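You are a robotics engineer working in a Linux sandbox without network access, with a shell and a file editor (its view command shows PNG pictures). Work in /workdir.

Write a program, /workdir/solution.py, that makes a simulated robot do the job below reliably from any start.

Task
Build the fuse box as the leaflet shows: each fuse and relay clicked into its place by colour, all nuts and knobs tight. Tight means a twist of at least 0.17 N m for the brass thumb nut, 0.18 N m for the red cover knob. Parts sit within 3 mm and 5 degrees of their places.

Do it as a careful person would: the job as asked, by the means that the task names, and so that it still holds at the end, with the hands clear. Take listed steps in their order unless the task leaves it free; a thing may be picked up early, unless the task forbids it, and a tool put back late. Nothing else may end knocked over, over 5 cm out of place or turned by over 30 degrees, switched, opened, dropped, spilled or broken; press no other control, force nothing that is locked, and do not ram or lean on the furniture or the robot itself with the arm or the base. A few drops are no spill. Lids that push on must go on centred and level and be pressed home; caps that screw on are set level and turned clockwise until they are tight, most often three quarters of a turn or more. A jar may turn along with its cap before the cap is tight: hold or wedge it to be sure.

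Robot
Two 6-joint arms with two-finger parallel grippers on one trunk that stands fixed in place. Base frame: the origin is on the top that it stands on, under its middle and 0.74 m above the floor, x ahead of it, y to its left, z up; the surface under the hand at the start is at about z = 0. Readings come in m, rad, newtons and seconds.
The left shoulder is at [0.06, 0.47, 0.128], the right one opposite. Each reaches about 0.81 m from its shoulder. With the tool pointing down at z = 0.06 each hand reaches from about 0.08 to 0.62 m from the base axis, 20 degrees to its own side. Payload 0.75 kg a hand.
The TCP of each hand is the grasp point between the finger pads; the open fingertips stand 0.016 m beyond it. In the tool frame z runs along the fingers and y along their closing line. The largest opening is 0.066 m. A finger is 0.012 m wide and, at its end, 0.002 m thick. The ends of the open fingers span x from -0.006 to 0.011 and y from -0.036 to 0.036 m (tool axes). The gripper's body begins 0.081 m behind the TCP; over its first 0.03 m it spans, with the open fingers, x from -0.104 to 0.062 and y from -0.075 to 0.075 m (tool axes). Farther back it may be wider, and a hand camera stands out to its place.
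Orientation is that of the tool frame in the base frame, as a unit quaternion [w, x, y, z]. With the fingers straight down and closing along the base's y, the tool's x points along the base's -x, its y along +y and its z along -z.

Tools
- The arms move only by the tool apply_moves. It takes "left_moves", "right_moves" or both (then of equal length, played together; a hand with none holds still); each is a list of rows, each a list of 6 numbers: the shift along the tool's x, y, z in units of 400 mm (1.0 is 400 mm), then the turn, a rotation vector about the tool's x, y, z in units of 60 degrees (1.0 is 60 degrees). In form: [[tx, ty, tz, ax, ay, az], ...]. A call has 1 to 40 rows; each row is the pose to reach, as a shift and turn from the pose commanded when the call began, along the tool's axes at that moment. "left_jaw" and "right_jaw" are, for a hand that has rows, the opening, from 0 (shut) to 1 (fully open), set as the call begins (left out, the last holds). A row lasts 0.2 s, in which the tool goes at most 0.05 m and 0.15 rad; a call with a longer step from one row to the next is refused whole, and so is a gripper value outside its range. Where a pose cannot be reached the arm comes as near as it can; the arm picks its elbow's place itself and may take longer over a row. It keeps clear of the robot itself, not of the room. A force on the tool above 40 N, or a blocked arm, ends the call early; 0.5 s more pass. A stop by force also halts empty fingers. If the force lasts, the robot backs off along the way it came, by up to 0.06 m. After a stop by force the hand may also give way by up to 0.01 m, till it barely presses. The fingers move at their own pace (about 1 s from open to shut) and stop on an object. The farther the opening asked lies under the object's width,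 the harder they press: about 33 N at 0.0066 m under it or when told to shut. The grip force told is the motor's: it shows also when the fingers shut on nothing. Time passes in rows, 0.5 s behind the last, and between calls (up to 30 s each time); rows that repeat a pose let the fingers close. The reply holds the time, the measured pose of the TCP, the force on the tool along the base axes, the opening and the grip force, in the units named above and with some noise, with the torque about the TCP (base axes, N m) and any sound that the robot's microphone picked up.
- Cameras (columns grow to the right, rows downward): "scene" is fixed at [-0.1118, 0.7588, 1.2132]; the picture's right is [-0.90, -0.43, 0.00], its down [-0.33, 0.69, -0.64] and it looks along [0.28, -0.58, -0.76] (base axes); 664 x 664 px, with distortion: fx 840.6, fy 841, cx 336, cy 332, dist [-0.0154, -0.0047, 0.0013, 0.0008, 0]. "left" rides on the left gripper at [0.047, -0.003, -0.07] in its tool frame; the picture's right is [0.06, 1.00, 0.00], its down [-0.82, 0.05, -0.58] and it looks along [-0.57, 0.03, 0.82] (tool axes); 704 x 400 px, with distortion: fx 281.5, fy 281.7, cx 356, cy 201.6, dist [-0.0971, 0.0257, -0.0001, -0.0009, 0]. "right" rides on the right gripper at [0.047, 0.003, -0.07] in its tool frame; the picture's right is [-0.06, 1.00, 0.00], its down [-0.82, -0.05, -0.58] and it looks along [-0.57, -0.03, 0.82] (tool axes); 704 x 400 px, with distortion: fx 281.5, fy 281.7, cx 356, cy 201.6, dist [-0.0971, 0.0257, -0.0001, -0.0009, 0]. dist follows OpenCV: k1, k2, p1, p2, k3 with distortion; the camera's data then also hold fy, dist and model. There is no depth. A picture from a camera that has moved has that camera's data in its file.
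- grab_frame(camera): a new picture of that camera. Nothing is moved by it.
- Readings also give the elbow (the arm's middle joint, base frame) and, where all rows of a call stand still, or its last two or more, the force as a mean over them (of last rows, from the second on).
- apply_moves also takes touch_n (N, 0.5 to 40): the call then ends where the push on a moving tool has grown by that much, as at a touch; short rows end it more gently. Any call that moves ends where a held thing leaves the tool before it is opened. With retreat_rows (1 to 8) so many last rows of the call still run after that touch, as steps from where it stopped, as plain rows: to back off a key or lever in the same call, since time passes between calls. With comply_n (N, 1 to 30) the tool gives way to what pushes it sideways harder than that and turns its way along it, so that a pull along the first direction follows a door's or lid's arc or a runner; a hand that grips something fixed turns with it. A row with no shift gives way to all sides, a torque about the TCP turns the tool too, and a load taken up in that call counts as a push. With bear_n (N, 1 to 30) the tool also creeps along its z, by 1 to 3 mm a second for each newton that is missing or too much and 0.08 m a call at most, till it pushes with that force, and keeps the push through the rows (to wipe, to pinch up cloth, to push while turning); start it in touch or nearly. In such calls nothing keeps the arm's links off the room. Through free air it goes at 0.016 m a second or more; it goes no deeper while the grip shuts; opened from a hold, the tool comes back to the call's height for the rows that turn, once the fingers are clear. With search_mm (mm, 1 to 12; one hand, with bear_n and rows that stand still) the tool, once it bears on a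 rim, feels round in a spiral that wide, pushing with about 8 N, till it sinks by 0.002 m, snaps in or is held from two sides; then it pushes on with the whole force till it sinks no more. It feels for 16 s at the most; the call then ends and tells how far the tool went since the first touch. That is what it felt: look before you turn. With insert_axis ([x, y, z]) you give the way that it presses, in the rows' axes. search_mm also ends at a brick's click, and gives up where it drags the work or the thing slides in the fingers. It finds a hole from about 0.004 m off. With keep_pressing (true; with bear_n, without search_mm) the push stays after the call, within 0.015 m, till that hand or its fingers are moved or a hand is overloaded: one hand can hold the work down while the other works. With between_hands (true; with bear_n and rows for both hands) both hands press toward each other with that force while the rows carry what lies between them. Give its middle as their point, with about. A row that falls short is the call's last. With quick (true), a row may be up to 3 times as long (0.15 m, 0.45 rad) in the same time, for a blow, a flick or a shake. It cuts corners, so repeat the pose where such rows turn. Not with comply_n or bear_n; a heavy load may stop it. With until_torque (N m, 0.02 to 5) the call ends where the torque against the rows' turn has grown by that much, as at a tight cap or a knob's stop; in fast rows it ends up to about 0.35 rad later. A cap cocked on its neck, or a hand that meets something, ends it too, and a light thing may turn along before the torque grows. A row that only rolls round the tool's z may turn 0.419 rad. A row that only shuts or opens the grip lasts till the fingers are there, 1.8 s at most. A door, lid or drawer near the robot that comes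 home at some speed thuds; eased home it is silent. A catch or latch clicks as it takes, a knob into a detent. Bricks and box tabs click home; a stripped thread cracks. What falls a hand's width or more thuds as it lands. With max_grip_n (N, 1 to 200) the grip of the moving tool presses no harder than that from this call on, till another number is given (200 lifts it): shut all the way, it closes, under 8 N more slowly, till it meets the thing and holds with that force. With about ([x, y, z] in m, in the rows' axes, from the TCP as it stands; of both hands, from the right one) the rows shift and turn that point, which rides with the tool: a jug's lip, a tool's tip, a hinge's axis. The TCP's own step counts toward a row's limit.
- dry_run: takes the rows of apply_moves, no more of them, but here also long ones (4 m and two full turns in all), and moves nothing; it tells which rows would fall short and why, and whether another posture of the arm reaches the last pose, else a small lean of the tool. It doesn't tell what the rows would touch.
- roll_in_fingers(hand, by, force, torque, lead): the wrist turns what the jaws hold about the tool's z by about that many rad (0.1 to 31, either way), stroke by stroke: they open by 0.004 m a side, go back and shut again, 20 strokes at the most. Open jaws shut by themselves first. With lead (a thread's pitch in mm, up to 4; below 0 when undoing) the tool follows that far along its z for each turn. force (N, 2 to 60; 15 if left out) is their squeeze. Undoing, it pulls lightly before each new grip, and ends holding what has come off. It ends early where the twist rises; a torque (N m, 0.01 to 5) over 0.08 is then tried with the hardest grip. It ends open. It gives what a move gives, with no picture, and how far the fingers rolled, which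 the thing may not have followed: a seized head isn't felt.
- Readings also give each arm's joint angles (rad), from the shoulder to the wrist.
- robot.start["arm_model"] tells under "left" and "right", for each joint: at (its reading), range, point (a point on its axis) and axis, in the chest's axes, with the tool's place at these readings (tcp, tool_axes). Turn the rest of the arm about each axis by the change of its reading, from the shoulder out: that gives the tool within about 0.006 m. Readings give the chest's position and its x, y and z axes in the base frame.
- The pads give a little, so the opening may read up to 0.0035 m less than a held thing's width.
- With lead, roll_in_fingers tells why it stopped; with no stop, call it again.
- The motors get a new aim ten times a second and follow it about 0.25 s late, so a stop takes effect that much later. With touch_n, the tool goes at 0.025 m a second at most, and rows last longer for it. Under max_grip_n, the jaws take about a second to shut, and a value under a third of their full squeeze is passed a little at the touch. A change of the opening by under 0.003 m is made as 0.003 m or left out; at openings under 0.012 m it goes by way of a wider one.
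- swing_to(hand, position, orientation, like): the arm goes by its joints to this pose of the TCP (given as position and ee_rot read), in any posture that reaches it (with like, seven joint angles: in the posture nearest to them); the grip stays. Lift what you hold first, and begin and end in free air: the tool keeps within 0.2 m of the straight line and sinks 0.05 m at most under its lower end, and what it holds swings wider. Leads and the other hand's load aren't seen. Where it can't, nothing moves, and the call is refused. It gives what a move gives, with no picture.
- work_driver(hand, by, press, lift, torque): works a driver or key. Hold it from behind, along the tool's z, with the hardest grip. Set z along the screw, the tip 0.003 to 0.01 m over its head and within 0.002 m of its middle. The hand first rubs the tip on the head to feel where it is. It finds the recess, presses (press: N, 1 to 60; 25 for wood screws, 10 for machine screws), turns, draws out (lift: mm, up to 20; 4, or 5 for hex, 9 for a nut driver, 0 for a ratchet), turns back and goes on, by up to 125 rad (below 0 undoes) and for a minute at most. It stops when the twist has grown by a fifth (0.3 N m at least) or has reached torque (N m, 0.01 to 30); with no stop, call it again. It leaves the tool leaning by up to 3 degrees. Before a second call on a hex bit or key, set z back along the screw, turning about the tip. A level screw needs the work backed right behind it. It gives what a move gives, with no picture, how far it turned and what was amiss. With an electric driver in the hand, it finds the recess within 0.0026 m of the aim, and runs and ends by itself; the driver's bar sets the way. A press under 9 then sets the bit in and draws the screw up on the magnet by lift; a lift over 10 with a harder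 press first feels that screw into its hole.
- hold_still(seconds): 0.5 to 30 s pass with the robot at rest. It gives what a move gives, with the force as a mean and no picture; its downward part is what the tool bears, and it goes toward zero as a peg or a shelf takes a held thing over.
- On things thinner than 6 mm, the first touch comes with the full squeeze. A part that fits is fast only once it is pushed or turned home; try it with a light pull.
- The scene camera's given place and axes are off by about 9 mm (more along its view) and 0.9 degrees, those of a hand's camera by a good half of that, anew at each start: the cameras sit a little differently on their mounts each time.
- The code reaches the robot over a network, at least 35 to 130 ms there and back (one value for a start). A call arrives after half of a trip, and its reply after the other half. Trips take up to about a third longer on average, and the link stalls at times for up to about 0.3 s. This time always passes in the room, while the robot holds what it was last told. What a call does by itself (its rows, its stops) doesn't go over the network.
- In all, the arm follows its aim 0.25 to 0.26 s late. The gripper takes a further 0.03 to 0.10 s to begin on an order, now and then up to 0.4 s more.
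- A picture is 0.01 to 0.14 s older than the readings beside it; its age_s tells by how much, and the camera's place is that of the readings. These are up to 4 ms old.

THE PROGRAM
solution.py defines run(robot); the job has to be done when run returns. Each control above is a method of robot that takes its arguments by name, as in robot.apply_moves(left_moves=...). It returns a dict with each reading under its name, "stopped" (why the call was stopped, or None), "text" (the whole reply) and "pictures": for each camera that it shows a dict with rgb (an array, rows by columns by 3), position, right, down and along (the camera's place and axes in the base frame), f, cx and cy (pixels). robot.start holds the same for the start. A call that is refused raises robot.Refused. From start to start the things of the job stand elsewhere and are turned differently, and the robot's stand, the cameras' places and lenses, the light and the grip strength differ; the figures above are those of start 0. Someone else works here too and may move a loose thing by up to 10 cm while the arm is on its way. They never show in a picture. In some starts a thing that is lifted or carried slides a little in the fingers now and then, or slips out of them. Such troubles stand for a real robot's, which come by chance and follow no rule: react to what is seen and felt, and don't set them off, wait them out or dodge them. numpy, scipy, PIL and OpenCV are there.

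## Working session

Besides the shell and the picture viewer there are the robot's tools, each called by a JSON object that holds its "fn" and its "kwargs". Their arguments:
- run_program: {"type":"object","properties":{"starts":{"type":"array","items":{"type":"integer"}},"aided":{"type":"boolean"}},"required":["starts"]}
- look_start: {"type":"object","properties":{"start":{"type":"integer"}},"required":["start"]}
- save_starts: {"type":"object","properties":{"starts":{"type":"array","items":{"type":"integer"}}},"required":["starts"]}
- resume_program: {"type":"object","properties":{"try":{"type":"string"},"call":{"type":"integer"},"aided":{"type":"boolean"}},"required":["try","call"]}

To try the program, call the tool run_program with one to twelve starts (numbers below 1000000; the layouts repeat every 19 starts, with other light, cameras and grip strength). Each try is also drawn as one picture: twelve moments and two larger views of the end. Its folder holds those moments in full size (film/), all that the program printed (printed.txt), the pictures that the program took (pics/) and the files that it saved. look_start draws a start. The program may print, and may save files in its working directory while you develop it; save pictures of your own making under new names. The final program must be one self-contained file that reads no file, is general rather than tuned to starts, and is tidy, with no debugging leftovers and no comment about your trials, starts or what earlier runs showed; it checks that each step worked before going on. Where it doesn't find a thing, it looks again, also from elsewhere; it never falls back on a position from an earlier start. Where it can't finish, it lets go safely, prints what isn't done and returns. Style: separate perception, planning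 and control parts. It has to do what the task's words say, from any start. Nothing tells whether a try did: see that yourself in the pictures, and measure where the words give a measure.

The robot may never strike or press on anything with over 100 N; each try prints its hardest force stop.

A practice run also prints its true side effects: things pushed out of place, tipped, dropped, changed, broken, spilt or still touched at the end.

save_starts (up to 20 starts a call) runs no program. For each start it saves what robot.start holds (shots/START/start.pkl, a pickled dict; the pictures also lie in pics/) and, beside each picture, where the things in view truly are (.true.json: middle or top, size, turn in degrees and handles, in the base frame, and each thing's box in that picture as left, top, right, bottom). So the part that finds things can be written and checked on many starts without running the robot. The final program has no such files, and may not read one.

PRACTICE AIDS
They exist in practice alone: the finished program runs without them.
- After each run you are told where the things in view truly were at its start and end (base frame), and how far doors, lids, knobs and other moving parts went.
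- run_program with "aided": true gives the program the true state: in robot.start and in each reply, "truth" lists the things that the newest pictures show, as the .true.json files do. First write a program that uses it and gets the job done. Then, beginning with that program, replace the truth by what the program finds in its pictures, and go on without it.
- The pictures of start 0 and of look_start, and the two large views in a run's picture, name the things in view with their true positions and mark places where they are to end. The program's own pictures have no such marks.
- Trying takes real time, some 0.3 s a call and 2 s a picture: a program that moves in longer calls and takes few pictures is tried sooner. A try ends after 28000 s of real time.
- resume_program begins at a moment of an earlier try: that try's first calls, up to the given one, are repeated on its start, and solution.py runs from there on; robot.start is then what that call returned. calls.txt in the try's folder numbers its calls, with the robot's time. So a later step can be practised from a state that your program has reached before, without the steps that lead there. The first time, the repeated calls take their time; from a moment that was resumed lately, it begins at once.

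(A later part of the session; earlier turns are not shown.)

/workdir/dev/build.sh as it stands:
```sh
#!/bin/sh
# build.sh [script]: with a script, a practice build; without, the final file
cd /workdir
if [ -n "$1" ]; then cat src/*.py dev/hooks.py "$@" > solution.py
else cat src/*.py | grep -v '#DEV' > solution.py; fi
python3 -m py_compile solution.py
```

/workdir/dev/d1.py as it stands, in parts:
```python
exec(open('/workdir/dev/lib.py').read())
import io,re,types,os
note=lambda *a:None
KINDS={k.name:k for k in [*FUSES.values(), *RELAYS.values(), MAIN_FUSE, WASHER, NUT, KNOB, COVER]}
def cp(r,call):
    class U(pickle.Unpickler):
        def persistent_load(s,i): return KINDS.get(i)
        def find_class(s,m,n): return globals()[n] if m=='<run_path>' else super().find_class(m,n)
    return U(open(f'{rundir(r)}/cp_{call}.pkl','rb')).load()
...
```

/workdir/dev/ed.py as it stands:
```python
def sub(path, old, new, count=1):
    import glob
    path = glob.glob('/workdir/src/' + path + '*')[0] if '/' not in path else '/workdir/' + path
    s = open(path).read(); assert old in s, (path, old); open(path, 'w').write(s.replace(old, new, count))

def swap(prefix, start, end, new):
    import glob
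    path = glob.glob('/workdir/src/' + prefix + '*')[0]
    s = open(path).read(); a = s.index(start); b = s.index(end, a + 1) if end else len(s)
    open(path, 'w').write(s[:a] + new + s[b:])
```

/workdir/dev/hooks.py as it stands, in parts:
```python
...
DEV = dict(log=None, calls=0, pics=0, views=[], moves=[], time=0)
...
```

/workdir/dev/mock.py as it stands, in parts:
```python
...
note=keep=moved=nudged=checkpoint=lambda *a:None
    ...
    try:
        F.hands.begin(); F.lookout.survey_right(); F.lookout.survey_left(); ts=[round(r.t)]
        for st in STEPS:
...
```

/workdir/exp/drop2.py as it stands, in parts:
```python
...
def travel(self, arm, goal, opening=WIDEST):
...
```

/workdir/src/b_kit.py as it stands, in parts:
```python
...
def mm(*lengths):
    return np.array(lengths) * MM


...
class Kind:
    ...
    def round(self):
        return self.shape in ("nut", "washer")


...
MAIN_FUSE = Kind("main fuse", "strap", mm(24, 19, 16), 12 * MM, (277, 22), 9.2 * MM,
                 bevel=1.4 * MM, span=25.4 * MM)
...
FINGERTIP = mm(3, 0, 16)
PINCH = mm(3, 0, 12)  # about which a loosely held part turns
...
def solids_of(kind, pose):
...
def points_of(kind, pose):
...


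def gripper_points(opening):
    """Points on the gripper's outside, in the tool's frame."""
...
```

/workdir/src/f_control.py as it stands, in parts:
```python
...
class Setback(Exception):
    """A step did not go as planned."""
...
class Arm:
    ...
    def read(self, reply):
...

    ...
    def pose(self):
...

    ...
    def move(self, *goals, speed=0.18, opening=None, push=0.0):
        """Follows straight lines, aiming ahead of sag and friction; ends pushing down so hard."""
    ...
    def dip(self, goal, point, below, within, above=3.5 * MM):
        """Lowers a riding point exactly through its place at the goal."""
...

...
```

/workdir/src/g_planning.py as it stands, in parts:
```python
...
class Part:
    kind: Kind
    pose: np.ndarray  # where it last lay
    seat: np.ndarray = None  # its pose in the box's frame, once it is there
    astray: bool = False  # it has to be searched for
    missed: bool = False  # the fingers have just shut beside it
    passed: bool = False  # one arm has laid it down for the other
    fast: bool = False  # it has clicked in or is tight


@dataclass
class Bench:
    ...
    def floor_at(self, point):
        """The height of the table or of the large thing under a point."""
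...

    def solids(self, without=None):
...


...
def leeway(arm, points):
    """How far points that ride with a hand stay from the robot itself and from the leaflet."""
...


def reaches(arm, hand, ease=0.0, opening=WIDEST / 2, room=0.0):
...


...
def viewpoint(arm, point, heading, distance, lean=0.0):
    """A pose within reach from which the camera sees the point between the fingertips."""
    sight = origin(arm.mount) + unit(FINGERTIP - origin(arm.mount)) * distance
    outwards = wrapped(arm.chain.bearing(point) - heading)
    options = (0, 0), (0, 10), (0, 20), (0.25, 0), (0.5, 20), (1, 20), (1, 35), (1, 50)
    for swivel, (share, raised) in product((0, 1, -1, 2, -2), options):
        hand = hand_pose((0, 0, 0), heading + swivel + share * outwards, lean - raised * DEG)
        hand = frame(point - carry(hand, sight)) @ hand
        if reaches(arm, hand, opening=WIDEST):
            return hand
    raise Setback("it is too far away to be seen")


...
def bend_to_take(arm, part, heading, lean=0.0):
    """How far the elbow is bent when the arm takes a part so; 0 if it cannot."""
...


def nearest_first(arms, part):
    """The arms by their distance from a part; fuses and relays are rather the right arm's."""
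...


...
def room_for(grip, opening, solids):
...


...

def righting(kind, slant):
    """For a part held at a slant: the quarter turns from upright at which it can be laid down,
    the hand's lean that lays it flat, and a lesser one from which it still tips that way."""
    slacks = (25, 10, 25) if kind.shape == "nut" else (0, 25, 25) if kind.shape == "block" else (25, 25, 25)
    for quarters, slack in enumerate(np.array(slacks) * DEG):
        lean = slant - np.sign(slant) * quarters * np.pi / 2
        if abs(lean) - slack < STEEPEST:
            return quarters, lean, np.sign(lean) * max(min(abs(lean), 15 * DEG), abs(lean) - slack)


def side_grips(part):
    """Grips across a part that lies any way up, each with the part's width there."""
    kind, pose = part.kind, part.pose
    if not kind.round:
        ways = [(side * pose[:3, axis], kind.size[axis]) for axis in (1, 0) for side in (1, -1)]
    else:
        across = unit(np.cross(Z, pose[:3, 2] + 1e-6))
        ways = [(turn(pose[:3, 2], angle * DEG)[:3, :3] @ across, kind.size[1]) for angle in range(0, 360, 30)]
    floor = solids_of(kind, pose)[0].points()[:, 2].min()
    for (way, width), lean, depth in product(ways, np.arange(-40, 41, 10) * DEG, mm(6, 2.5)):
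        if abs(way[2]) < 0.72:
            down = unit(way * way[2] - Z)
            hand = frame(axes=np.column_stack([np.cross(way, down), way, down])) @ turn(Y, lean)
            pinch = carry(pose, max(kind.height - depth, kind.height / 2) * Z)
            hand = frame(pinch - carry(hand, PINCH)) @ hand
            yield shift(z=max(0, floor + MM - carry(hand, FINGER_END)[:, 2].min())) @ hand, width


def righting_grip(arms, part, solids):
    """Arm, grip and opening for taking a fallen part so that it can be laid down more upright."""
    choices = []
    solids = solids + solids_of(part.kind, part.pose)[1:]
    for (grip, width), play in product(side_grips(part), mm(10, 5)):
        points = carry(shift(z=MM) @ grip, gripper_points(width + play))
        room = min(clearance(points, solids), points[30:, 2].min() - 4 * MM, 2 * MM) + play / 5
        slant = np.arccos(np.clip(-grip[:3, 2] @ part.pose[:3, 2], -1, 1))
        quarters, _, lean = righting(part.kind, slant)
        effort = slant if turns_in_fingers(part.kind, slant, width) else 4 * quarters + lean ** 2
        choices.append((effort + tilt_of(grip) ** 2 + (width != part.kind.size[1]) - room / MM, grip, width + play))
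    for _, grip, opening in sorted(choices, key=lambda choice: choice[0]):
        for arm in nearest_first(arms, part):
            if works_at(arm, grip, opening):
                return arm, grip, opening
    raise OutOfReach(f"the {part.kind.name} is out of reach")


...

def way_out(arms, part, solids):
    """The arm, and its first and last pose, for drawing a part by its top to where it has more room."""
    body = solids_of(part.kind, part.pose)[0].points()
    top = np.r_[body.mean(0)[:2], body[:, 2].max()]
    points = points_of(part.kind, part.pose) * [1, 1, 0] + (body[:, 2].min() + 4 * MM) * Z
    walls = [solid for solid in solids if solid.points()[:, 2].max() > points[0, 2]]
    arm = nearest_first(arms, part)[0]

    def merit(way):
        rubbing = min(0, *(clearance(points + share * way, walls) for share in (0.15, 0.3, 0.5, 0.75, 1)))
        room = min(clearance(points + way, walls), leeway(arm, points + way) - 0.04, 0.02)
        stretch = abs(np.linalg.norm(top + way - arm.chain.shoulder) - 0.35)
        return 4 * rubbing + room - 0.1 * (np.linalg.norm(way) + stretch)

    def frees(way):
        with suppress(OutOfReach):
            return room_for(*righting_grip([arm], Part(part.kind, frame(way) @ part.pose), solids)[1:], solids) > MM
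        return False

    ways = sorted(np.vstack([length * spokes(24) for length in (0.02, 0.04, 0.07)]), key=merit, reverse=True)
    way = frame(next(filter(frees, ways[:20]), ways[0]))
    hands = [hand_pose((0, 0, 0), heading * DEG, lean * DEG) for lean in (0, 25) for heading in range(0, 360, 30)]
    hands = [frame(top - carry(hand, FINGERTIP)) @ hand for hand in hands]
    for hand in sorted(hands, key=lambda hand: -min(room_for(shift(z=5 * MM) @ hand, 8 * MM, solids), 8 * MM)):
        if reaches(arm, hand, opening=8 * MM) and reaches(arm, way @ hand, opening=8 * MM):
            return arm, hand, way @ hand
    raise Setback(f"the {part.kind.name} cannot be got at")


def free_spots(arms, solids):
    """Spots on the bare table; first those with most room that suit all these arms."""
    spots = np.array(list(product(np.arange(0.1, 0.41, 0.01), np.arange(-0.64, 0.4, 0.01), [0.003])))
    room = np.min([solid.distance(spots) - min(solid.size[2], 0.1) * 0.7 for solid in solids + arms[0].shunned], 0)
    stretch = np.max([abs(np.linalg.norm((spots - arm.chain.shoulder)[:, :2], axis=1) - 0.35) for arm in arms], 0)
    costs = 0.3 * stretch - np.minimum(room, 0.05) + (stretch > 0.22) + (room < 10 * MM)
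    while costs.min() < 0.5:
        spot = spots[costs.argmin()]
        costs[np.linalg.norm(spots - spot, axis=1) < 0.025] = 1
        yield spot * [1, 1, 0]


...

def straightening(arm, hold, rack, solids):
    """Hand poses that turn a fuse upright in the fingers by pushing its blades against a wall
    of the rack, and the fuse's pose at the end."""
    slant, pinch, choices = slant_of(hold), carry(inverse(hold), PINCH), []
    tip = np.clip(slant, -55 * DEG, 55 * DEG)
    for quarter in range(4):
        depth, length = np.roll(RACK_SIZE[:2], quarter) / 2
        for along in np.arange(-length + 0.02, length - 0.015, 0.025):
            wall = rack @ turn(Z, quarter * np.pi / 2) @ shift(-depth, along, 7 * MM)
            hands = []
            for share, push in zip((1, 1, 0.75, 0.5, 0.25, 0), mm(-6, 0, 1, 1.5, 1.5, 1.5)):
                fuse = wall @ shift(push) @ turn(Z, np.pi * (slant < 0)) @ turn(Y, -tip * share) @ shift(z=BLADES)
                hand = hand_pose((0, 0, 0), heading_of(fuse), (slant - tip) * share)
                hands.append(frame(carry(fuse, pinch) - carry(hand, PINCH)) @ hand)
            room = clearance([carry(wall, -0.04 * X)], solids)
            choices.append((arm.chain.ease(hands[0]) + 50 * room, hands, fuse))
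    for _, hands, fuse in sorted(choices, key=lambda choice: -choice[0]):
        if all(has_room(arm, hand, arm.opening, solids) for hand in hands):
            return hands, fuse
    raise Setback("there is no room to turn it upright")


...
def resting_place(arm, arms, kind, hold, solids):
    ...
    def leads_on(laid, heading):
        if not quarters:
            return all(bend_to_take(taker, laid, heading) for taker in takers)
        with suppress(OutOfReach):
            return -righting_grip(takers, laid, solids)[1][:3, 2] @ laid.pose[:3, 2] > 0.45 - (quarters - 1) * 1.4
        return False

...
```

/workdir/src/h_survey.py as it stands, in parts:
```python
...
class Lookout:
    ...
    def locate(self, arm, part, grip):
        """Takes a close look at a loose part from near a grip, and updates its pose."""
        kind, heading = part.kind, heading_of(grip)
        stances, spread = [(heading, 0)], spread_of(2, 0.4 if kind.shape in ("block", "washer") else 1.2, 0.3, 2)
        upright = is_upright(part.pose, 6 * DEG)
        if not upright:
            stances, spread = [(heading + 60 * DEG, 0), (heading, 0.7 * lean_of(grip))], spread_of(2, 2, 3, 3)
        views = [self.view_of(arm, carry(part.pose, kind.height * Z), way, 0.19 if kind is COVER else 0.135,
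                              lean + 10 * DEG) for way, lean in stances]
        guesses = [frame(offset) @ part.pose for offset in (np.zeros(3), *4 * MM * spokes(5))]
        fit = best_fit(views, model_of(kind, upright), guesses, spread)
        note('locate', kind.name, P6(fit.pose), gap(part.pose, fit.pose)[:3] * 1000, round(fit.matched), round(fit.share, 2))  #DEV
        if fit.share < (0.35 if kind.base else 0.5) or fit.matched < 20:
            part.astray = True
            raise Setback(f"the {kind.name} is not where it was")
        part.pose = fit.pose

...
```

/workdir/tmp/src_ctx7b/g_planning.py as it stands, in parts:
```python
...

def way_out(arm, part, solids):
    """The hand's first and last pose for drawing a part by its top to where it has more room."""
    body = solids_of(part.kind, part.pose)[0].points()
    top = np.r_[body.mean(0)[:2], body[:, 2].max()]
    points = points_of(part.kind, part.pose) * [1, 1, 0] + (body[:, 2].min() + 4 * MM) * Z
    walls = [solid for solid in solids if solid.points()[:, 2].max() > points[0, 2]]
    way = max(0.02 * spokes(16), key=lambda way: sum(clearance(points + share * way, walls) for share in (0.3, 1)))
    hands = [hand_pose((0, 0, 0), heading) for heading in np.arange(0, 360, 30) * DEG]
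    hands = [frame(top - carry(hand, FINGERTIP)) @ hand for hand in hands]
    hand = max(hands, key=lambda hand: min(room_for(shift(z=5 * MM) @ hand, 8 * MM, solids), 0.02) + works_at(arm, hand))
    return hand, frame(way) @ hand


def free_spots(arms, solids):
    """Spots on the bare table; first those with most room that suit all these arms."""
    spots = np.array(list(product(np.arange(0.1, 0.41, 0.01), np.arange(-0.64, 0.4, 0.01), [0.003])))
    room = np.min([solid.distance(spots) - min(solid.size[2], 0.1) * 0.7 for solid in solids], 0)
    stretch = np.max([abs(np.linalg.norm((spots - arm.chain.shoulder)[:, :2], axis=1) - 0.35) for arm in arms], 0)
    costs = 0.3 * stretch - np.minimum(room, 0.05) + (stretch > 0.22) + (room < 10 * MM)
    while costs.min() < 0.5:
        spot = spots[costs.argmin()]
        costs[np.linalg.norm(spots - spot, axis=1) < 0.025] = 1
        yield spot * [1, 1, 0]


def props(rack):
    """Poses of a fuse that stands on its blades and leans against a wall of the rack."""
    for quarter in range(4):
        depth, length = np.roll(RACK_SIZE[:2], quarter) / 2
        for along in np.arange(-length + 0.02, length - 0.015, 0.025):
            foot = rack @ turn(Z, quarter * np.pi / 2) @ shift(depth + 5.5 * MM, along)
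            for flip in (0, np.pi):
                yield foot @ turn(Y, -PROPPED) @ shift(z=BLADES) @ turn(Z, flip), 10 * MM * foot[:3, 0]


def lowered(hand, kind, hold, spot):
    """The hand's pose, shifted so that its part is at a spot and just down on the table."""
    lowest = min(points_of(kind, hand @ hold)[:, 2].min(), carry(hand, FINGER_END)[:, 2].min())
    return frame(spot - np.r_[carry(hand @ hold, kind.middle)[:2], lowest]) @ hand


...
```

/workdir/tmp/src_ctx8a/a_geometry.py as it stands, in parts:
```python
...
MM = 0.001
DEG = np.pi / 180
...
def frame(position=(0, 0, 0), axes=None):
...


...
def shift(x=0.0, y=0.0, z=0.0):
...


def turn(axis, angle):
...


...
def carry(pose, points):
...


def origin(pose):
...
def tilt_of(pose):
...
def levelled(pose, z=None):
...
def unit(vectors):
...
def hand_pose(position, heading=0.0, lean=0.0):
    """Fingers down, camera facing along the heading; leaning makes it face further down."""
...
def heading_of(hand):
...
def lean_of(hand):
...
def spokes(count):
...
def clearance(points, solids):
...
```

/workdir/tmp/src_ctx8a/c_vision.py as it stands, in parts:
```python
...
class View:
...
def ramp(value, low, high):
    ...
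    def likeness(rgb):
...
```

```bash
cd /workdir; cp -r src tmp/src_ctx9a; cd dev; cat > p13.py <<'E'
from ed import *
sub('g_p','''    fast: bool = False  # it has clicked in or is tight
''','''    fast: bool = False  # it has clicked in or is tight
    draws: list = field(default_factory=list)  # the directions in which it has been slid
''')
swap('g_p','def way_out(','def free_spots(','''def way_out(arm, part, solids):
    """The shift that gets a part to where it has more room; rather a new one than one that was tried."""
    body = solids_of(part.kind, part.pose)[0].points()
    points = points_of(part.kind, part.pose) * [1, 1, 0] + (body[:, 2].min() + 4 * MM) * Z
    walls = [solid for solid in solids if solid.points()[:, 2].max() > points[0, 2]]

    def merit(way):
        rubbing = min(0, *(clearance(points + share * way, walls) for share in (0.15, 0.3, 0.5, 0.75, 1)))
        room = min(clearance(points + way, walls), leeway(arm, points + way) - 0.04, 0.02)
        stretch = abs(np.linalg.norm(body.mean(0) + way - arm.chain.shoulder) - 0.35)
        tried = sum(ramp(unit(way) @ draw, 0.7, 1) for draw in part.draws)
        return 4 * rubbing + room - 0.1 * (np.linalg.norm(way) + stretch) - 0.008 * tried

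    def frees(way):
        with suppress(OutOfReach):
            _, grip, opening = righting_grip([arm], Part(part.kind, frame(way) @ part.pose), solids)
            return room_for(grip, opening, solids) > MM
        return False

    ways = sorted(np.vstack([length * spokes(24) for length in (0.02, 0.04, 0.07)]), key=merit, reverse=True)
    return next(filter(frees, ways[:20]), ways[0])


def drawing_hand(arm, part, way, solids):
    """The hand's pose with its fingertips on a part's top, from which it can slide it that way."""
    body = solids_of(part.kind, part.pose)[0].points()
    top = np.r_[body.mean(0)[:2], body[:, 2].max()]
    rim = unit(way) * ((body - top) @ unit(way)).max()
    choices = []
    for share, lean, heading in product((0, 0.6), (0, 0.4, -0.4), np.arange(0, 360, 30) * DEG):
        hand = hand_pose((0, 0, 0), heading + len(part.draws), lean)
        hand = frame(top + share * rim - carry(hand, FINGERTIP)) @ hand
        room = min(room_for(shift(z=5 * MM) @ hand, 8 * MM, solids),
                   leeway(arm, carry(hand, gripper_points(8 * MM))), 8 * MM)
        choices.append((room / MM - 3 * share - abs(lean), hand))
    for least, (_, hand) in product((0.1, 0), sorted(choices, key=lambda choice: -choice[0])):
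        if reaches(arm, hand, least, 8 * MM) and reaches(arm, frame(way) @ hand, opening=8 * MM):
            return hand
    raise Setback(f"the {part.kind.name} cannot be got at")


''')
swap('g_z','        part.astray = True\n        arm, start, end = way_out','    def straighten','''        arm, solids = nearest_first(self.arms, part)[0], self.bench.solids(part)
        way = way_out(arm, part, solids)
        part.astray, part.missed = True, False
        part.draws.append(unit(way))
        start = drawing_hand(arm, part, way, solids)
        note('  DRAW', arm.side, way * 1000, round(heading_of(start) / DEG), round(lean_of(start) / DEG))  #DEV
        self.travel(arm, shift(z=15 * MM) @ start, 12 * MM if part.kind.round else 5 * MM)
        arm.dip(start, FINGERTIP, 2 * MM, within=MM)
        arm.move(frame(way) @ shift(z=arm.pose[2, 3] - start[2, 3] - 2.5 * MM) @ start, speed=0.02)

''')
sub('g_p','''    sight = origin(arm.mount) + unit(FINGERTIP - origin(arm.mount)) * distance
    outwards''','''    camera, sight = origin(arm.mount), unit(FINGERTIP - origin(arm.mount)) * distance
    outwards''')
sub('g_p','''    for swivel, (share, raised) in product((0, 1, -1, 2, -2), options):
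        hand = hand_pose((0, 0, 0), heading + swivel + share * outwards, lean - raised * DEG)
        hand = frame(point - carry(hand, sight)) @ hand
''','''    for farther, swivel, (share, flatter) in product((1, 1.5), (0, 1, -1, 2, -2), options):
        hand = hand_pose((0, 0, 0), heading + swivel + share * outwards, lean - flatter * DEG)
        hand = frame(point - carry(hand, camera + farther * sight)) @ hand
''')
sub('g_p','''    for (way, width), lean, depth in product(ways, np.arange(-40, 41, 10) * DEG, mm(6, 2.5)):
''','''    heights = [*np.maximum(kind.height - mm(6, 2.5), kind.height / 2)] + [-MM] * (kind is MAIN_FUSE)
    for (way, width), lean, height in product(ways, np.arange(-40, 41, 10) * DEG, heights):
''')
sub('g_p','''            pinch = carry(pose, max(kind.height - depth, kind.height / 2) * Z)
            hand = frame(pinch - carry(hand, PINCH)) @ hand
''','''            hand = frame(carry(pose, height * Z) - carry(hand, PINCH)) @ hand
''')
sub('g_p','''        if abs(way[2]) < 0.72:
''','''        if abs(way[2]) < 0.72 and (height > 0 or pose[2, 2] < -0.7):
''')
sub('g_p','''        choices.append((effort + tilt_of(grip) ** 2 + (width != part.kind.size[1]) - room / MM, grip, width + play))
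''','''        crosswise = width != part.kind.size[1]
        on_strap = part.kind is MAIN_FUSE and quarters and not crosswise  # it would not stand so
        choices.append((effort + tilt_of(grip) ** 2 + crosswise + 9 * on_strap - room / MM, grip, width + play))
''')
E
python3 p13.py; sed -i 's/^sort_by_colour=.*/&\nfind_leaflet=lambda v:level(.44,-.22,0,0)/; s/F.lookout.survey_right(); F.lookout.survey_left()/F.lookout.survey()/' mock.py; (OMP_NUM_THREADS=1 python3 mock.py 1 15 2>&1 | tail -20); cat mock2.py
```

```text
1 r r r r r r r r r r r r r r r r r r28 l r t 112 [61 68 96 33 33 29 70 91] 1104 calls 523 pics 97 cpu 34 []
15 r r r r r r r r r r r r r r r r r l32 r r t 112 [62 70 96 33 33 35 96 97] 1140 calls 536 pics 98 cpu 34 ["hit right part 10 (red fuse) ['withdraw', 'mv', 'move'] [248. 116.  30.] z10 -3", "hit right part 11 (yellow fuse) ['withdraw', 'mv', 'move'] [248. 116.  30.] z10 -1", "hit right part 6 (grey relay) ['withdraw', 'mv', 'move'] [248. 116.  30.] z10 -1"]
# righting of really fallen poses, kinematics only
import sys
ARGS=sys.argv[1:]; sys.argv=sys.argv[:1]
exec(open('/workdir/dev/d3.py').read()); exec(open('/workdir/dev/mock.py').read().replace("exec(open('/workdir/dev/lib.py').read())",""))
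ATTEMPTS=6; NOW={}
Lookout.discover=lambda s,views,kind,middle,astray=None,least=0:[NOW['pose']]
_lg=Hands.let_go
def lg(s,seat=None):
    P,kind=s.held_pose,s.part.kind; lean=round(lean_of(s.working.pose)/DEG)
    if kind.round: P=P@turn(Z,np.arctan2(P[2,1],P[2,0]))
    ax=abs(P[2,:3]).argmax()
    if kind in FUSES.values() and P[2,2]>.7: P=P@turn(Y,1.57); ax=0
    if 1:
        R=Rotation.align_vectors([Z],[P[:3,ax]*np.sign(P[2,ax])])[0].as_matrix(); P=frame(carry(P,kind.middle),R@P[:3,:3])@frame(-kind.middle); P=shift(z=-points_of(kind,P)[:,2].min())@P
    NOW['pose']=P; NOW['log']+=f" lay{lean}@{P[0,3]*100:.0f},{P[1,3]*100:.0f}->{np.degrees(np.arccos(np.clip(P[2,2],-1,1))):.0f}{'xyz'[ax]}"; _lg(s,seat)
Hands.let_go=lg
_gr=Hands.grasp
def gr(s,arm,part,grip,opening):
    arm.robot.kind=replace(part.kind,size=part.kind.size[[1,0,2]]) if not part.kind.round and abs(grip[:3,1]@part.pose[:3,0])>.7 else part.kind
    room=clearance(carry(shift(z=MM)@grip,gripper_points(opening)),s.bench.solids(part))
    NOW['log']+=f" | {arm.side[0]}{round(lean_of(grip)/DEG)}"+(f"(room{room*1000:.0f})" if room<0 else ''); _gr(s,arm,part,grip,opening)
Hands.grasp=gr
_do=Hands.draw_out
def do(s,part):
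    _,a,b=way_out(s.arms,part,s.bench.solids(part)); w=origin(b)-origin(a); NOW['log']+=f' draw{(w[:2]*1000).round()}'; _do(s,part); NOW['pose']=frame(w)@part.pose
Hands.draw_out=do
_st=Hands.straighten
def st(s): _st(s); NOW['log']+=f' piv@{(origin(s.held_pose)[:2]*100).round()} {P6(s.hold)[[0,2]]}'
Hands.straighten=st
def one(i):
    global TRUE
    try: pose=pickle.load(open(f'/workdir/tmp/pose_{i}.pkl','rb'))
    except FileNotFoundError: return ''
    d=D[i]; F0=cp(d['run'],cps(d['run'])[0][0]); r=Mock(int(d['run'].split('start')[1])%19); F=r.F=Fitter(r); r.step=''; t=time.time()
    F.bench.fixtures,F.bench.parts=F0.bench.fixtures,F0.bench.parts; TRUE=F.lookout.places=F0.lookout.places
    part=r.part=F.bench.parts[d['part']]; NOW.update(pose=pose,log=''); part.pose=pose; part.astray=True; step=[s for s in STEPS if s.kind is part.kind][0]
    F.hands.begin(); r.kind=part.kind; r.pushing=False
    try: F.fetch(step,part)
    except Setback as e: NOW['log']+=' XX '+str(e)
    except Exception: NOW['log']+=traceback.format_exc()
    return f"{i} {part.kind.name} @{pose[0,3]*100:.0f},{pose[1,3]*100:.0f} {np.degrees(np.arccos(np.clip(pose[2,2],-1,1))):.0f}{NOW['log']} cpu{time.time()-t:.0f} {sorted(r.warn)[:2] or ''}"
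print('\n'.join(pmap(one,chosen(ARGS))))
```

```bash
cd /workdir/dev; python3 - <<'E'
s=open('mock2.py').read()
s=s.replace("_,a,b=way_out(s.arms,part,s.bench.solids(part)); w=origin(b)-origin(a);","w=way_out(nearest_first(s.arms,part)[0],part,s.bench.solids(part));")
s=s.replace("part=r.part=F.bench.parts[d['part']];","part=r.part=F.bench.parts[d['part']]; part.draws=[]\n    if os.environ.get('FLIP'): pose=levelled(pose,0)@turn(X,float(os.environ['FLIP'])*DEG); pose=shift(z=F.bench.floor_at(origin(pose))-points_of(part.kind,pose)[:,2].min())@pose\n   ")
open('mock2.py','w').write(s)
E
OMP_NUM_THREADS=1 timeout 570 python3 mock2.py 2>&1 | cut -c1-210
```

```text
0 washer @33,-2 0 | r0 cpu2 
1 washer @26,-2 89 | l30 lay-34@40,39->0z | l0 lay1@30,0->0z | r0 cpu7 
2 brass nut @33,21 26 | l0 lay-15@30,0->0z | r0 cpu5 
3 main fuse @38,-3 177 | r-20 XX there is no room to lay it down cpu33 
4 grey relay @26,-36 91 | r10(room-1) lay12@38,-63->90x | r-40 lay50@37,-63->0z | r0 cpu6 ["hit right  ['advance', 'take_fallen', 'gr', 'grasp'] [ 9. 29. 22.] z10 -2", "hit right  ['dip', 'settle', 'mv', 'move'
5 blue relay @27,-17 90 | r40 lay-49@37,-63->0z | r0 cpu4 
6 white relay @20,-28 177 | r-20 lay43@37,-62->90x | r-40 lay50@37,-63->0z | r0 cpu7 ["hit right  ['grasp', 'dip', 'lower', 'nudge'] [248. 116.  30.] z-8 -1"]
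7 orange fuse @23,-16 90 | r0 piv@[ 31. -58.] [ 2.68 28.14] cpu2 
8 yellow fuse @10,-23 90 | r30 piv@[ 33. -35.] [ 0.95 31.18] cpu2 
9 washer @24,-7 0 | r0(room-5) draw[61. 35.] | r0 cpu6 ["hit right  ['dip', 'settle', 'mv', 'move'] [248. 116.  30.] z10 -1", "hit right  ['do', 'draw_out', 'mv', 'move'] [248. 116.  30.] z10 -4"]
10 brass nut @22,6 0 | r0 cpu2 
11 red knob @33,12 163 | l-30 lay33@39,39->90x | l30 lay-34@40,39->0z | l0 cpu9 
12 washer @35,8 26 | l0 lay-15@13,0->0z | r0 cpu6 ["hit left  ['grasp', 'dip', 'lower', 'nudge'] [260.  84.   6.] z10 -2"]
13 brass nut @36,-6 179 | l-40 lay41@40,38->90x | l-30 lay35@40,39->0z | l0 lay1@13,0->0z | r0 cpu11 
14 grey relay @30,-29 90 | r40 lay-50@37,-63->0z | r0 cpu4 
15 blue relay @29,-28 90 | r0 lay1@36,-64->90y | r40 lay-50@37,-63->0z | r0 cpu7 
20 washer @26,4 0 | r0 cpu2 
21 brass nut @20,17 90 | l30 lay-34@28,20->0z | l0 lay1@25,4->0z | r0 cpu7 
22 red knob @38,29 0 | l0 cpu2 
23 washer @27,1 0 | r0 cpu2 ["hit right  ['advance', 'take', 'gr', 'grasp'] [46. 68. 34.] z-34 -5", "hit right  ['gr', 'grasp', 'mv', 'move'] [46. 68. 34.] z-34 -2"]
24 brass nut @22,-3 179 | l40 lay-39@27,20->90x | l30 lay-35@28,20->0z | l0 lay1@25,4->0z | r0 cpu12 
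25 main fuse @37,1 90 | l20 lay-45@28,20->0z | l0 lay0@25,4->0z | r0 cpu6 
26 grey relay @24,-25 90 | r30(room-4) draw[68. 18.] | r0 lay-1@39,-62->90x | r-40 lay50@38,-61->0z | r0 cpu10 
27 blue relay @35,-18 178 | r-30 lay33@38,-60->90x | r-40 lay50@38,-61->0z | r0 cpu7 
28 white relay @29,-16 89 | r20 lay15@39,-60->90y | r-40 lay50@38,-61->0z | r0 cpu7 
29 red fuse @28,-11 90 | r-40 lay50@38,-61->90x | r30 piv@[ 31. -27.] [ 0.93 28.12] cpu6 ["hit right  ['grasp', 'dip', 'lower', 'nudge'] [248. 116.  30.] z-60 -2"]
30 orange fuse @19,-15 92 | r0 XX there is no room to turn it upright cpu2 

32 green fuse @16,-33 90 | r0 lay1@38,-62->90y | r40 lay-50@38,-61->90x | r20 piv@[ 31. -27.] [ 1.29 28.26] cpu8 
33 washer @27,-2 23 | r0(room-4) draw[61. 35.] | l0 lay-15@14,0->0z | r0 cpu11 ["hit right  ['do', 'draw_out', 'mv', 'move'] [46. 68. 34.] z10 -2"]
34 brass nut @24,3 0 | r0 cpu2 
35 red knob @25,-9 178 | r-30 lay48@38,-60->90x | r30 lay-35@38,-61->0z | r0 lay1@14,-0->0z | l0 cpu12 
36 washer @29,2 0 | r0 cpu2 ["hit right  ['advance', 'take', 'gr', 'grasp'] [248. 116.  30.] z10 -14", "hit right  ['gr', 'grasp', 'mv', 'move'] [248. 116.  30.] z10 -13"]
37 brass nut @48,21 179 | l-40 lay40@37,12->90x | l30 lay-35@11,12->0z | l0 lay1@14,0->0z | r0 cpu13 ["hit left  ['lay_aside', 'set_down', 'mv', 'move'] [260.  84.   6.] z2 -1"]
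38 grey relay @21,-22 90 | r0 lay0@38,-60->90x | r40 lay-50@38,-61->0z | r0 cpu6 
39 blue relay @24,-14 90 | r0 lay-1@38,-60->90x | r40 lay-50@38,-61->0z | r0 cpu6 
40 white relay @31,-20 179 | r-20 lay45@37,-62->90x | r-40 lay50@38,-61->0z | r0 cpu7 
41 red fuse @26,-11 103 | r20 piv@[ 19. -26.] [ 1.94 31.13] cpu2 
42 orange fuse @24,-11 102 | r-10(room-1) XX there is no room to turn it upright cpu2 ["hit right  ['dip', 'settle', 'mv', 'move'] [248. 116.  30.] z10 -1", "hit right  ['dip', 'settle', 'mv', 'move'] [248. 116
43 green fuse @26,-20 90 | r-40(room-9) draw[70.  0.] | r-30 piv@[ 34. -25.] [ 5.27 27.8 ] cpu7 
44 brass nut @16,10 180 | l30 lay-49@34,7->90x | l-30 lay35@33,7->0z | l0 lay0@12,-6->0z | r0 cpu12 
45 red knob @33,16 90 | l-20 lay45@10,24->0z | l0 cpu6 
46 brass nut @21,0 0 | r0 cpu2 
47 main fuse @36,8 90 | l-20 lay45@10,15->0z | l0 lay1@12,-6->0z | r0 cpu5 
48 grey relay @26,-11 89 | r-40(room-0) lay49@38,-61->0z | r0 cpu4 ["hit right  ['dip', 'settle', 'mv', 'move'] [ 8.  8. 55.] z10 -2", "hit right  ['grasp', 'dip', 'lower', 'nudge'] [ 8.  8. 55.] z2 -1"]
49 blue relay @25,-16 90 | r-40 lay50@38,-61->0z | r0 cpu4 
50 white relay @34,-27 111 | r-10 lay10@37,-61->90x | r40 lay-49@38,-61->0z | r0 cpu7 
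51 red fuse @21,-11 89 | r10 lay10@39,-60->90y | r-40 lay50@38,-61->90x | r20 piv@[ 33. -25.] [ 1.29 28.26] cpu8 
52 orange fuse @28,-23 91 | r10(room-8) draw[61. 35.] | r20 piv@[ 19. -25.] [ 1.57 28.23] cpu6 
53 yellow fuse @11,-21 91 | r30 piv@[ 33. -25.] [ 1.2  27.64] cpu2 
54 green fuse @9,-32 90 draw[18. 68.] | r30 piv@[ 33. -25.] [ 0.94 27.81] cpu6 
55 brass nut @33,1 180 | r-30 lay50@39,-61->90x | r-30 lay35@38,-61->0z | r0 cpu12 ["hit right  ['grasp', 'dip', 'lower', 'nudge'] [248. 116.  30.] z10 -2"]
56 red knob @32,22 180 | l-40 lay40@10,12->90x | l30 lay-35@11,12->0z | l0 cpu10 ["hit left  ['grasp', 'dip', 'lower', 'nudge'] [260.  84.   6.] z2 -2"]
57 main fuse @34,9 0 | l0(room-9) draw[-14.  14.] | l0(room-3) draw[-20.   0.] | l0(room-2) lay0@17,0->0z | r0 cpu13 ["hit left  ['advance', 'take', 'gr', 'grasp'] [248. 116.  30.] z-8 -3", "hit left  ['dip', '
58 grey relay @26,-19 91 | r30(room-4) draw[-39. -10.] | r0 lay0@37,-61->90x | r-40 lay49@38,-61->0z | r-4 cpu11 
59 blue relay @27,-27 90 | r-40(room-2) lay50@38,-61->0z | r0 lay1@38,-61->0z | r0 lay1@38,-61->0z | r0 lay1@38,-61->0z | r0 lay1@38,-61->0z | r0 lay1@38,-61->0z XX it does not come to lie well cpu12 ["hit righ
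60 white relay @28,-19 70 | r30 lay-39@38,-61->0z | r0 cpu4 
61 orange fuse @11,-25 90 | r30 piv@[ 34. -25.] [ 0.94 27.79] cpu2 
```

```bash
cd /workdir/dev; cat > p14.py <<'E'
from ed import *
sub('g_p','''            return all(bend_to_take(taker, laid, heading) for taker in takers)
        with suppress(OutOfReach):
            return -righting_grip(takers, laid, solids)[1][:3, 2] @ laid.pose[:3, 2] > 0.45 - (quarters - 1) * 1.4
''','''            return all(bend_to_take(taker, laid, way) for taker in takers
                       for way in {heading, heading + np.pi * (kind.shape == "block")})
        with suppress(OutOfReach):
            _, grip, _ = righting_grip(takers, laid, solids)
            return righting(kind, slant_between(grip, laid.pose) + 3 * DEG)[0] < quarters
''')
sub('g_p','''        slant = np.arccos(np.clip(-grip[:3, 2] @ part.pose[:3, 2], -1, 1))
''','''        slant = slant_between(grip, part.pose)
''')
sub('g_p','''def righting(kind, slant):''','''def slant_between(grip, pose):
    """How far a part is from upright in the fingers when it is gripped so."""
    return np.arccos(np.clip(-grip[:3, 2] @ pose[:3, 2], -1, 1))


def righting(kind, slant):''')
E
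python3 p14.py; OMP_NUM_THREADS=1 timeout 570 python3 mock2.py 3 4 6 11 13 15 24 27 29 35 37 40 44 50 51 55 56 58 59 60 2>&1 | cut -c1-130
```

```text
3 main fuse @38,-3 177 | r-20 lay48@38,-63->90y | r-20 lay46@37,-63->0z | r0 cpu13 
4 grey relay @26,-36 91 | r10(room-1) XX there is no room to lay it down cpu102 ["hit right  ['advance', 'take_fallen', 'gr', 'gra
6 white relay @20,-28 177 | r-20 XX there is no room to lay it down cpu35 ["hit right  ['grasp', 'dip', 'lower', 'nudge'] [248. 11
11 red knob @33,12 163 | l-30 lay33@39,39->90x | l30 lay-34@40,39->0z | l0 cpu10 
13 brass nut @36,-6 179 | l-40 lay41@40,38->90x | l-30 lay35@40,39->0z | l0 lay1@13,0->0z | r0 cpu11 
15 blue relay @29,-28 90 | r0 XX there is no room to lay it down cpu110 
24 brass nut @22,-3 179 | l40 lay-39@27,20->90x | l30 lay-35@28,20->0z | l0 lay1@25,4->0z | r0 cpu12 
27 blue relay @35,-18 178 | r-30 XX there is no room to lay it down cpu78 
29 red fuse @28,-11 90 | r-40 lay50@38,-61->90x | r30 piv@[ 31. -27.] [ 0.93 28.12] cpu6 ["hit right  ['grasp', 'dip', 'lower', 'n
35 red knob @25,-9 178 | r-30 lay48@38,-60->90x | r30 lay-35@38,-61->0z | r0 lay1@14,-0->0z | l0 cpu11 
37 brass nut @48,21 179 | l-40 lay40@37,12->90x | l30 lay-35@11,12->0z | l0 lay1@14,0->0z | r0 cpu11 ["hit left  ['lay_aside', 'se
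40 white relay @31,-20 179 | r-20 XX there is no room to lay it down cpu44 
44 brass nut @16,10 180 | l30 lay-49@34,7->90x | l-30 lay35@33,7->0z | l0 lay0@12,-6->0z | r0 cpu11 
50 white relay @34,-27 111 | r-10 XX there is no room to lay it down cpu100 
51 red fuse @21,-11 89 | r10 XX there is no room to lay it down cpu101 
55 brass nut @33,1 180 | r-30 lay50@39,-61->90x | r-30 lay35@38,-61->0z | r0 cpu10 ["hit right  ['grasp', 'dip', 'lower', 'nudge']
56 red knob @32,22 180 | l-40 lay40@10,12->90x | l30 lay-35@11,12->0z | l0 cpu8 ["hit left  ['grasp', 'dip', 'lower', 'nudge'] [26
58 grey relay @26,-19 91 | r30(room-4) draw[-39. -10.] | r0 XX there is no room to lay it down cpu133 
59 blue relay @27,-27 90 | r-40(room-2) lay50@38,-61->0z | r0 cpu3 ["hit right  ['advance', 'take_fallen', 'gr', 'grasp'] [ 9. 29.
60 white relay @28,-19 70 | r30 lay-39@38,-61->0z | r0 cpu3 
```

```bash
cd /workdir/dev; sed -i 's/slant_between(grip, laid.pose) + 3 \* DEG/slant_between(grip, laid.pose) + DEG/' ../src/g_planning.py; OMP_NUM_THREADS=1 timeout 570 python3 mock2.py 3 4 6 15 27 40 50 51 58 2>&1 | cut -c1-130; cat ../exp/full.py; head -40 d4.py
```

```text
3 main fuse @38,-3 177 | r-20 lay48@38,-63->90y | r-20 lay46@37,-63->0z | r0 cpu11 
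4 grey relay @26,-36 91 | r10(room-1) lay12@38,-63->90x | r-40 lay50@37,-63->0z | r0 cpu5 ["hit right  ['advance', 'take_fallen', 
6 white relay @20,-28 177 | r-20 lay43@37,-62->90x | r-40 lay50@37,-63->0z | r0 cpu6 ["hit right  ['grasp', 'dip', 'lower', 'nudge
15 blue relay @29,-28 90 | r0 lay1@36,-64->90y | r40 lay-50@37,-63->0z | r0 cpu6 
27 blue relay @35,-18 178 | r-30 lay33@38,-60->90x | r-40 lay50@38,-61->0z | r0 cpu6 
40 white relay @31,-20 179 | r-20 lay45@37,-62->90x | r-40 lay50@38,-61->0z | r0 cpu5 
50 white relay @34,-27 111 | r-10 lay10@37,-61->90x | r40 lay-49@38,-61->0z | r0 cpu6 
51 red fuse @21,-11 89 | r10 lay10@39,-60->90y | r-40 lay50@38,-61->90x | r20 piv@[ 33. -25.] [ 1.29 28.26] cpu6 
58 grey relay @26,-19 91 | r30(room-4) draw[-39. -10.] | r0 lay0@37,-61->90x | r-40 lay49@38,-61->0z | r-4 cpu9 
def run(robot):
    robot = Spy(robot); F = Fitter(robot); done = 0
    try:
        F.hands.begin(); F.lookout.survey()
        for step in STEPS:
            checkpoint(F, str(step)); F.complete(step); done += 1
    except F.troubles as e: note('STOPPED', e)
    except Exception: note('CRASH', traceback.format_exc()); print('CRASH')
    F.leave(); note('END'); print('done', done, 'time', round(DEV['time']))
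ATTEMPTS = 4
exec(open('/workdir/dev/d3.py').read())
def one(i):
    d,F,part,vs,tilt=case(i); t=time.time(); vs=vs[2:5]
    found=F.lookout.discover(vs,part.kind,d['spot'],part); fits=F.lookout.fits
    s=f"{i} {part.kind.name:12s} true {tilt:3d} n{len(found)} {time.time()-t:.0f}s"
    for m,f in fits[:1]+[x for x in fits if abs(x[1].pose[:3,2]-fits[0][1].pose[:3,2]).max()>.5 or not part.kind.round and abs(x[1].pose[:3,1]@fits[0][1].pose[:3,1])<.7][:1]: s+=f" | m{m:.0f} sh{f.share:.2f} tilt{np.degrees(np.arccos(f.pose[2,2])):.0f} d{np.linalg.norm(carry(f.pose,part.kind.middle)-d['spot'])*1000:.0f}"
    if found: pickle.dump(found[0],open(f'/workdir/tmp/pose_{i}.pkl','wb'))
    got=np.degrees(np.arccos(found[0][2,2])) if found else 999
    ok=abs(got-tilt)<15 or part.kind is WASHER and abs(180-got-tilt)<15
    return ('   ' if ok else 'XX ')+s,drawfit(vs[1],MODEL(part.kind),fits[0][1].pose,2,(180,180),str(i)) if fits else np.zeros((180,180,3),np.uint8)
MODEL=lambda k:model_of(k,False)
R=pmap(one,chosen(sys.argv[1:])); print('\n'.join(r[0] for r in R)); sheet([r[1] for r in R],8)
```

```bash
cd /workdir/dev; OMP_NUM_THREADS=1 timeout 575 python3 d4.py 2>&1 | grep -E "^XX|Error|Trace" | cut -c1-150; cd ..; sed -i 's/ATTEMPTS = 4/ATTEMPTS = 6/' exp/full.py; dev/build.sh exp/full.py
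```

```text
multiprocessing.pool.RemoteTraceback: 
Traceback (most recent call last):
AttributeError: 'Arm' object has no attribute 'shunned'
Traceback (most recent call last):
AttributeError: 'Arm' object has no attribute 'shunned'
```

```bash
cd /workdir/dev; echo "Arm.shunned=TRUNK+[FAR_SIDE]" >> d1.py; OMP_NUM_THREADS=1 timeout 575 python3 d4.py 2>&1 | grep -E "^XX|Error|Trace" | cut -c1-150
```

```text
XX 27 blue relay   true 180 n0 28s | m142 sh0.76 tilt178 d7 | m89 sh0.83 tilt0 d7
XX 31 yellow fuse  true 118 n0 5s | m13 sh0.42 tilt101 d8 | m5 sh0.33 tilt161 d7
```

```bash
cd /workdir; sed -n 277,406p src/d_models.py
```

```text
def likeness_of(view, kind):
    """How much each pixel looks like a kind of part, from 0 to 1. Washers show by their rims."""
    if kind is WASHER:
        shade = np.log(view.rgb + 20)
        steepness = np.hypot(cv2.Sobel(shade, -1, 1, 0), cv2.Sobel(shade, -1, 0, 1)).max(-1)
        return cv2.GaussianBlur(ramp(steepness, 0.06, 0.6), (0, 0), 1)
    if kind.hue is None:
        likeness = greyness(view.rgb) * ramp(brightness(view.rgb), 0, 255)
    else:
        likeness = tinted(*kind.hue, weak=0.1, strong=0.85)(view.rgb)
        likeness = cv2.morphologyEx(likeness, cv2.MORPH_CLOSE, np.ones((19 if kind.round else 5,) * 2))
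    return cv2.morphologyEx(likeness, cv2.MORPH_OPEN, np.ones((5, 5)))


def rays_to_patches(view, likeness):
    """Rays through the middles of part-sized patches that stand out."""
    middles = []
    for least in np.arange(0.2, 0.95, 0.07):
        mask = cv2.morphologyEx(np.uint8(likeness * view.clear > least), cv2.MORPH_OPEN, np.ones((3, 3)))
        _, _, stats, centroids = cv2.connectedComponentsWithStats(mask)
        for area, middle in zip(stats[:, cv2.CC_STAT_AREA], centroids):
            if 60 < area < 4500 and all(np.hypot(*(middle - other)) > 5 for other in middles):
                middles.append(middle)
    return [view.ray(middle) for middle in middles]


def crossings(views, rays):
    """Points where the rays of two views nearly meet; the closest meetings first."""
    found, points = [], []
    for first, second in combinations(range(len(views)), 2):
        eyes = np.array([origin(views[first].pose), origin(views[second].pose)])
        for pair in map(np.array, product(rays[first], rays[second])):
            lengths = np.linalg.lstsq(pair.T * [1, -1], eyes[1] - eyes[0], rcond=None)[0]
            ends = eyes + pair * lengths[:, None]
            found.append((np.linalg.norm(ends[0] - ends[1]), ends.mean(0)))
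    for miss, point in sorted(found, key=lambda item: item[0]):
        if miss < 6 * MM and all(np.linalg.norm(point - other) > 3 * MM for other in points):
            points.append(point)
    return points


def stances_of(kind):
    """Rotations that cover all the ways that a part may lie."""
    rolls = [0] if kind.round else range(0, 180, 30)
    angles = [(yaw, tip, roll) for tip in range(0, 181, 30) for roll in rolls[:6 if tip % 180 else 1]
              for yaw in range(0, 360 if tip % 180 else 1 if kind.round else 180, 20)]
    return Rotation.from_euler("ZYZ", angles, degrees=True).as_matrix()


def rays_to_rings(view, likeness, middle):
    patches = [(spokes(24) * (diameter / 2 + weight * 0.7 * MM), weight)
               for diameter in (WASHER.size[0], WASHER.bore) for weight in (1, -1)]
    patches += [(spokes(24) * (7 + weight) * MM, -weight) for weight in (1, -1)]
    return [unit(origin(pose) - origin(view.pose)) for height in (4 * MM, BOX_TOP)
            for pose in propose(view, likeness, patches, np.r_[middle[:2], height], 0.15, [0.0],
                                cell=0.7 * MM, count=10)]


def propose_parts(views, kind, middle, floor_at, is_possible):
    """For each of a few places, the poses in which a part best fills its colour in all views."""
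    images = [likeness_of(view, kind) for view in views]
    rays = [rays_to_patches(view, image) + (rays_to_rings(view, image, middle) if kind is WASHER else [])
            for view, image in zip(views, images)]
    shells = ((1, 1), (0.47, 0.5), (0.74, -0.5), (1.4, -0.6)) if kind is WASHER else ((0.8, 1), (1.5, -0.6))
    stances, rated = np.tile(stances_of(kind), (2, 1, 1)), []
    skin = (Solid(shift(), kind.size, kind.round).points() - kind.middle) @ stances.transpose(0, 2, 1)
    for point in crossings(views, rays):
        middles = np.tile(point, (len(stances), 1))
        middles[:, 2] = floor_at(point) - skin[..., 2].min(1)
        if abs(point[2] - middles[0, 2]) > 35 * MM or not is_possible(middles[0]) and not is_possible(point):
            continue
        middles[len(stances) // 2:, 2] = np.maximum(point[2], middles[len(stances) // 2:, 2] - 5 * MM)
        scores = 0.03 * abs(stances[:, 2]).max(1) ** 8
        for (view, image), (scale, weight) in product(zip(views, images), shells):
            pixels = view.project(shift(), middles[:, None] + scale * skin)
            scores += weight * np.where(view.shows(pixels), sample(image, pixels), 0.3).mean(1) / len(views)
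        best = np.argsort(-scores)
        flat = [index for index in best if stances[index, 2, 2] < -0.99 and index < len(stances) // 2]
        rated.append((scores.max(), point, [frame(middles[index], stances[index]) @ frame(-kind.middle)
                                            for index in [*best[:10], *flat]]))
    places, proposals = [], []
    for _, point, poses in sorted(rated, key=lambda item: -item[0]):
        if all(np.hypot(*(point - place)[:2]) > 6 * MM for place in places):
            places.append(point)
            proposals.append(poses)
    return proposals[:10 if kind is WASHER else 4]


def fits_any_way_up(views, kind, guesses):
    """The best fit near the guesses, and fits that are turned by quarter turns from there."""
    model = model_of(kind, upright=False)
    rough = best_fit(views, model, guesses, spread_of(2.5, 2.5, 7, 7)).pose
    rough = best_fit(views, model, [rough @ twist(step) for step in np.vstack([np.eye(6), -np.eye(6)])
                                    * spread_of(1, 1, 12, 12)], spread_of(1.5, 1.5, 5, 5)).pose
    tips = [turn(Y, quarter * np.pi / 2) for quarter in range(4)] + [turn(X, side * np.pi / 2) for side in (-1, 1)]
    middle = frame(kind.middle + HUB / 2 * Z * bool(kind.hub))
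    return [fit_model(views, model, rough @ middle @ tip @ turn(Z, yaw) @ inverse(middle), spread_of(1.5, 1.5, 5, 5))
            for tip, yaw in product(tips[:1 if kind is WASHER else 6], [0] if kind.round else [0, np.pi / 2])]


def fit_at_rest(views, kind, pose, floor):
    """A fit of a part that lies flat on a floor, on the side that is nearest to it in the pose."""
    if kind.round:
        pose = pose @ turn(Z, np.arctan2(pose[2, 1], pose[2, 0]))
    axis = abs(pose[2, :3]).argmax()
    tipped = Rotation.align_vectors([Z], [pose[:3, axis] * np.sign(pose[2, axis])])[0].as_matrix()
    middle = np.r_[carry(pose, kind.middle)[:2], floor + kind.size[axis] / 2]
    spread = np.roll(spread_of(1.5, 0.7, 0.6, 4).reshape(2, 3), axis + 1, 1).ravel()
    return fit_model(views, model_of(kind, upright=False),
                     frame(middle, tipped @ pose[:3, :3]) @ frame(-kind.middle), spread)


def has_its_colour(views, kind, pose):
    """Whether what has the shape of a part is not plainly of another colour."""
    if kind is WASHER:
        colours = np.vstack([view.colours(pose, 7 * MM * spokes(12)) for view in views])
        return tinted(25, 30, 0.3, 0.5)(colours).sum() < 0.5 * len(colours)
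    points = kind.middle + (Solid(shift(), kind.size, kind.round).points() - kind.middle) * 0.6
    colours = np.vstack([view.colours(pose, points) for view in views])
    likeness = tinted(*kind.hue)(colours) if kind.hue else abs(chroma(colours)) < 0.22
    return likeness.sum() > 0.45 * len(colours)


def washers_at_pegs(tray):
    """Poses of a washer that lies on a peg's shoulder or leans against it."""
    leaning = shift(*mm(12, 0, -3.7)) @ turn(Y, 34 * DEG)
    return [tray @ frame(peg) @ stance for peg in PEGS
            for stance in [shift()] + [turn(Z, angle * DEG) @ leaning for angle in range(0, 360, 20)]]
```

```bash
cd /workdir/dev; cat > p15.py <<'E'
from ed import *
sub('d_','''    return likeness.sum() > 0.45 * len(colours)
''','''    shows_base = kind.base and pose[2, 2] < -0.3
    return likeness.sum() > (0.15 if shows_base else 0.45) * len(colours)
''')
E
python3 p15.py; OMP_NUM_THREADS=1 timeout 575 python3 d4.py 27 6 2>&1 | cut -c1-150; cd ..; dev/build.sh exp/full.py
```

```text
   6 white relay  true 180 n1 28s | m138 sh0.74 tilt177 d2 | m86 sh0.81 tilt2 d2
   27 blue relay   true 180 n1 27s | m142 sh0.76 tilt178 d7 | m89 sh0.83 tilt0 d7
```

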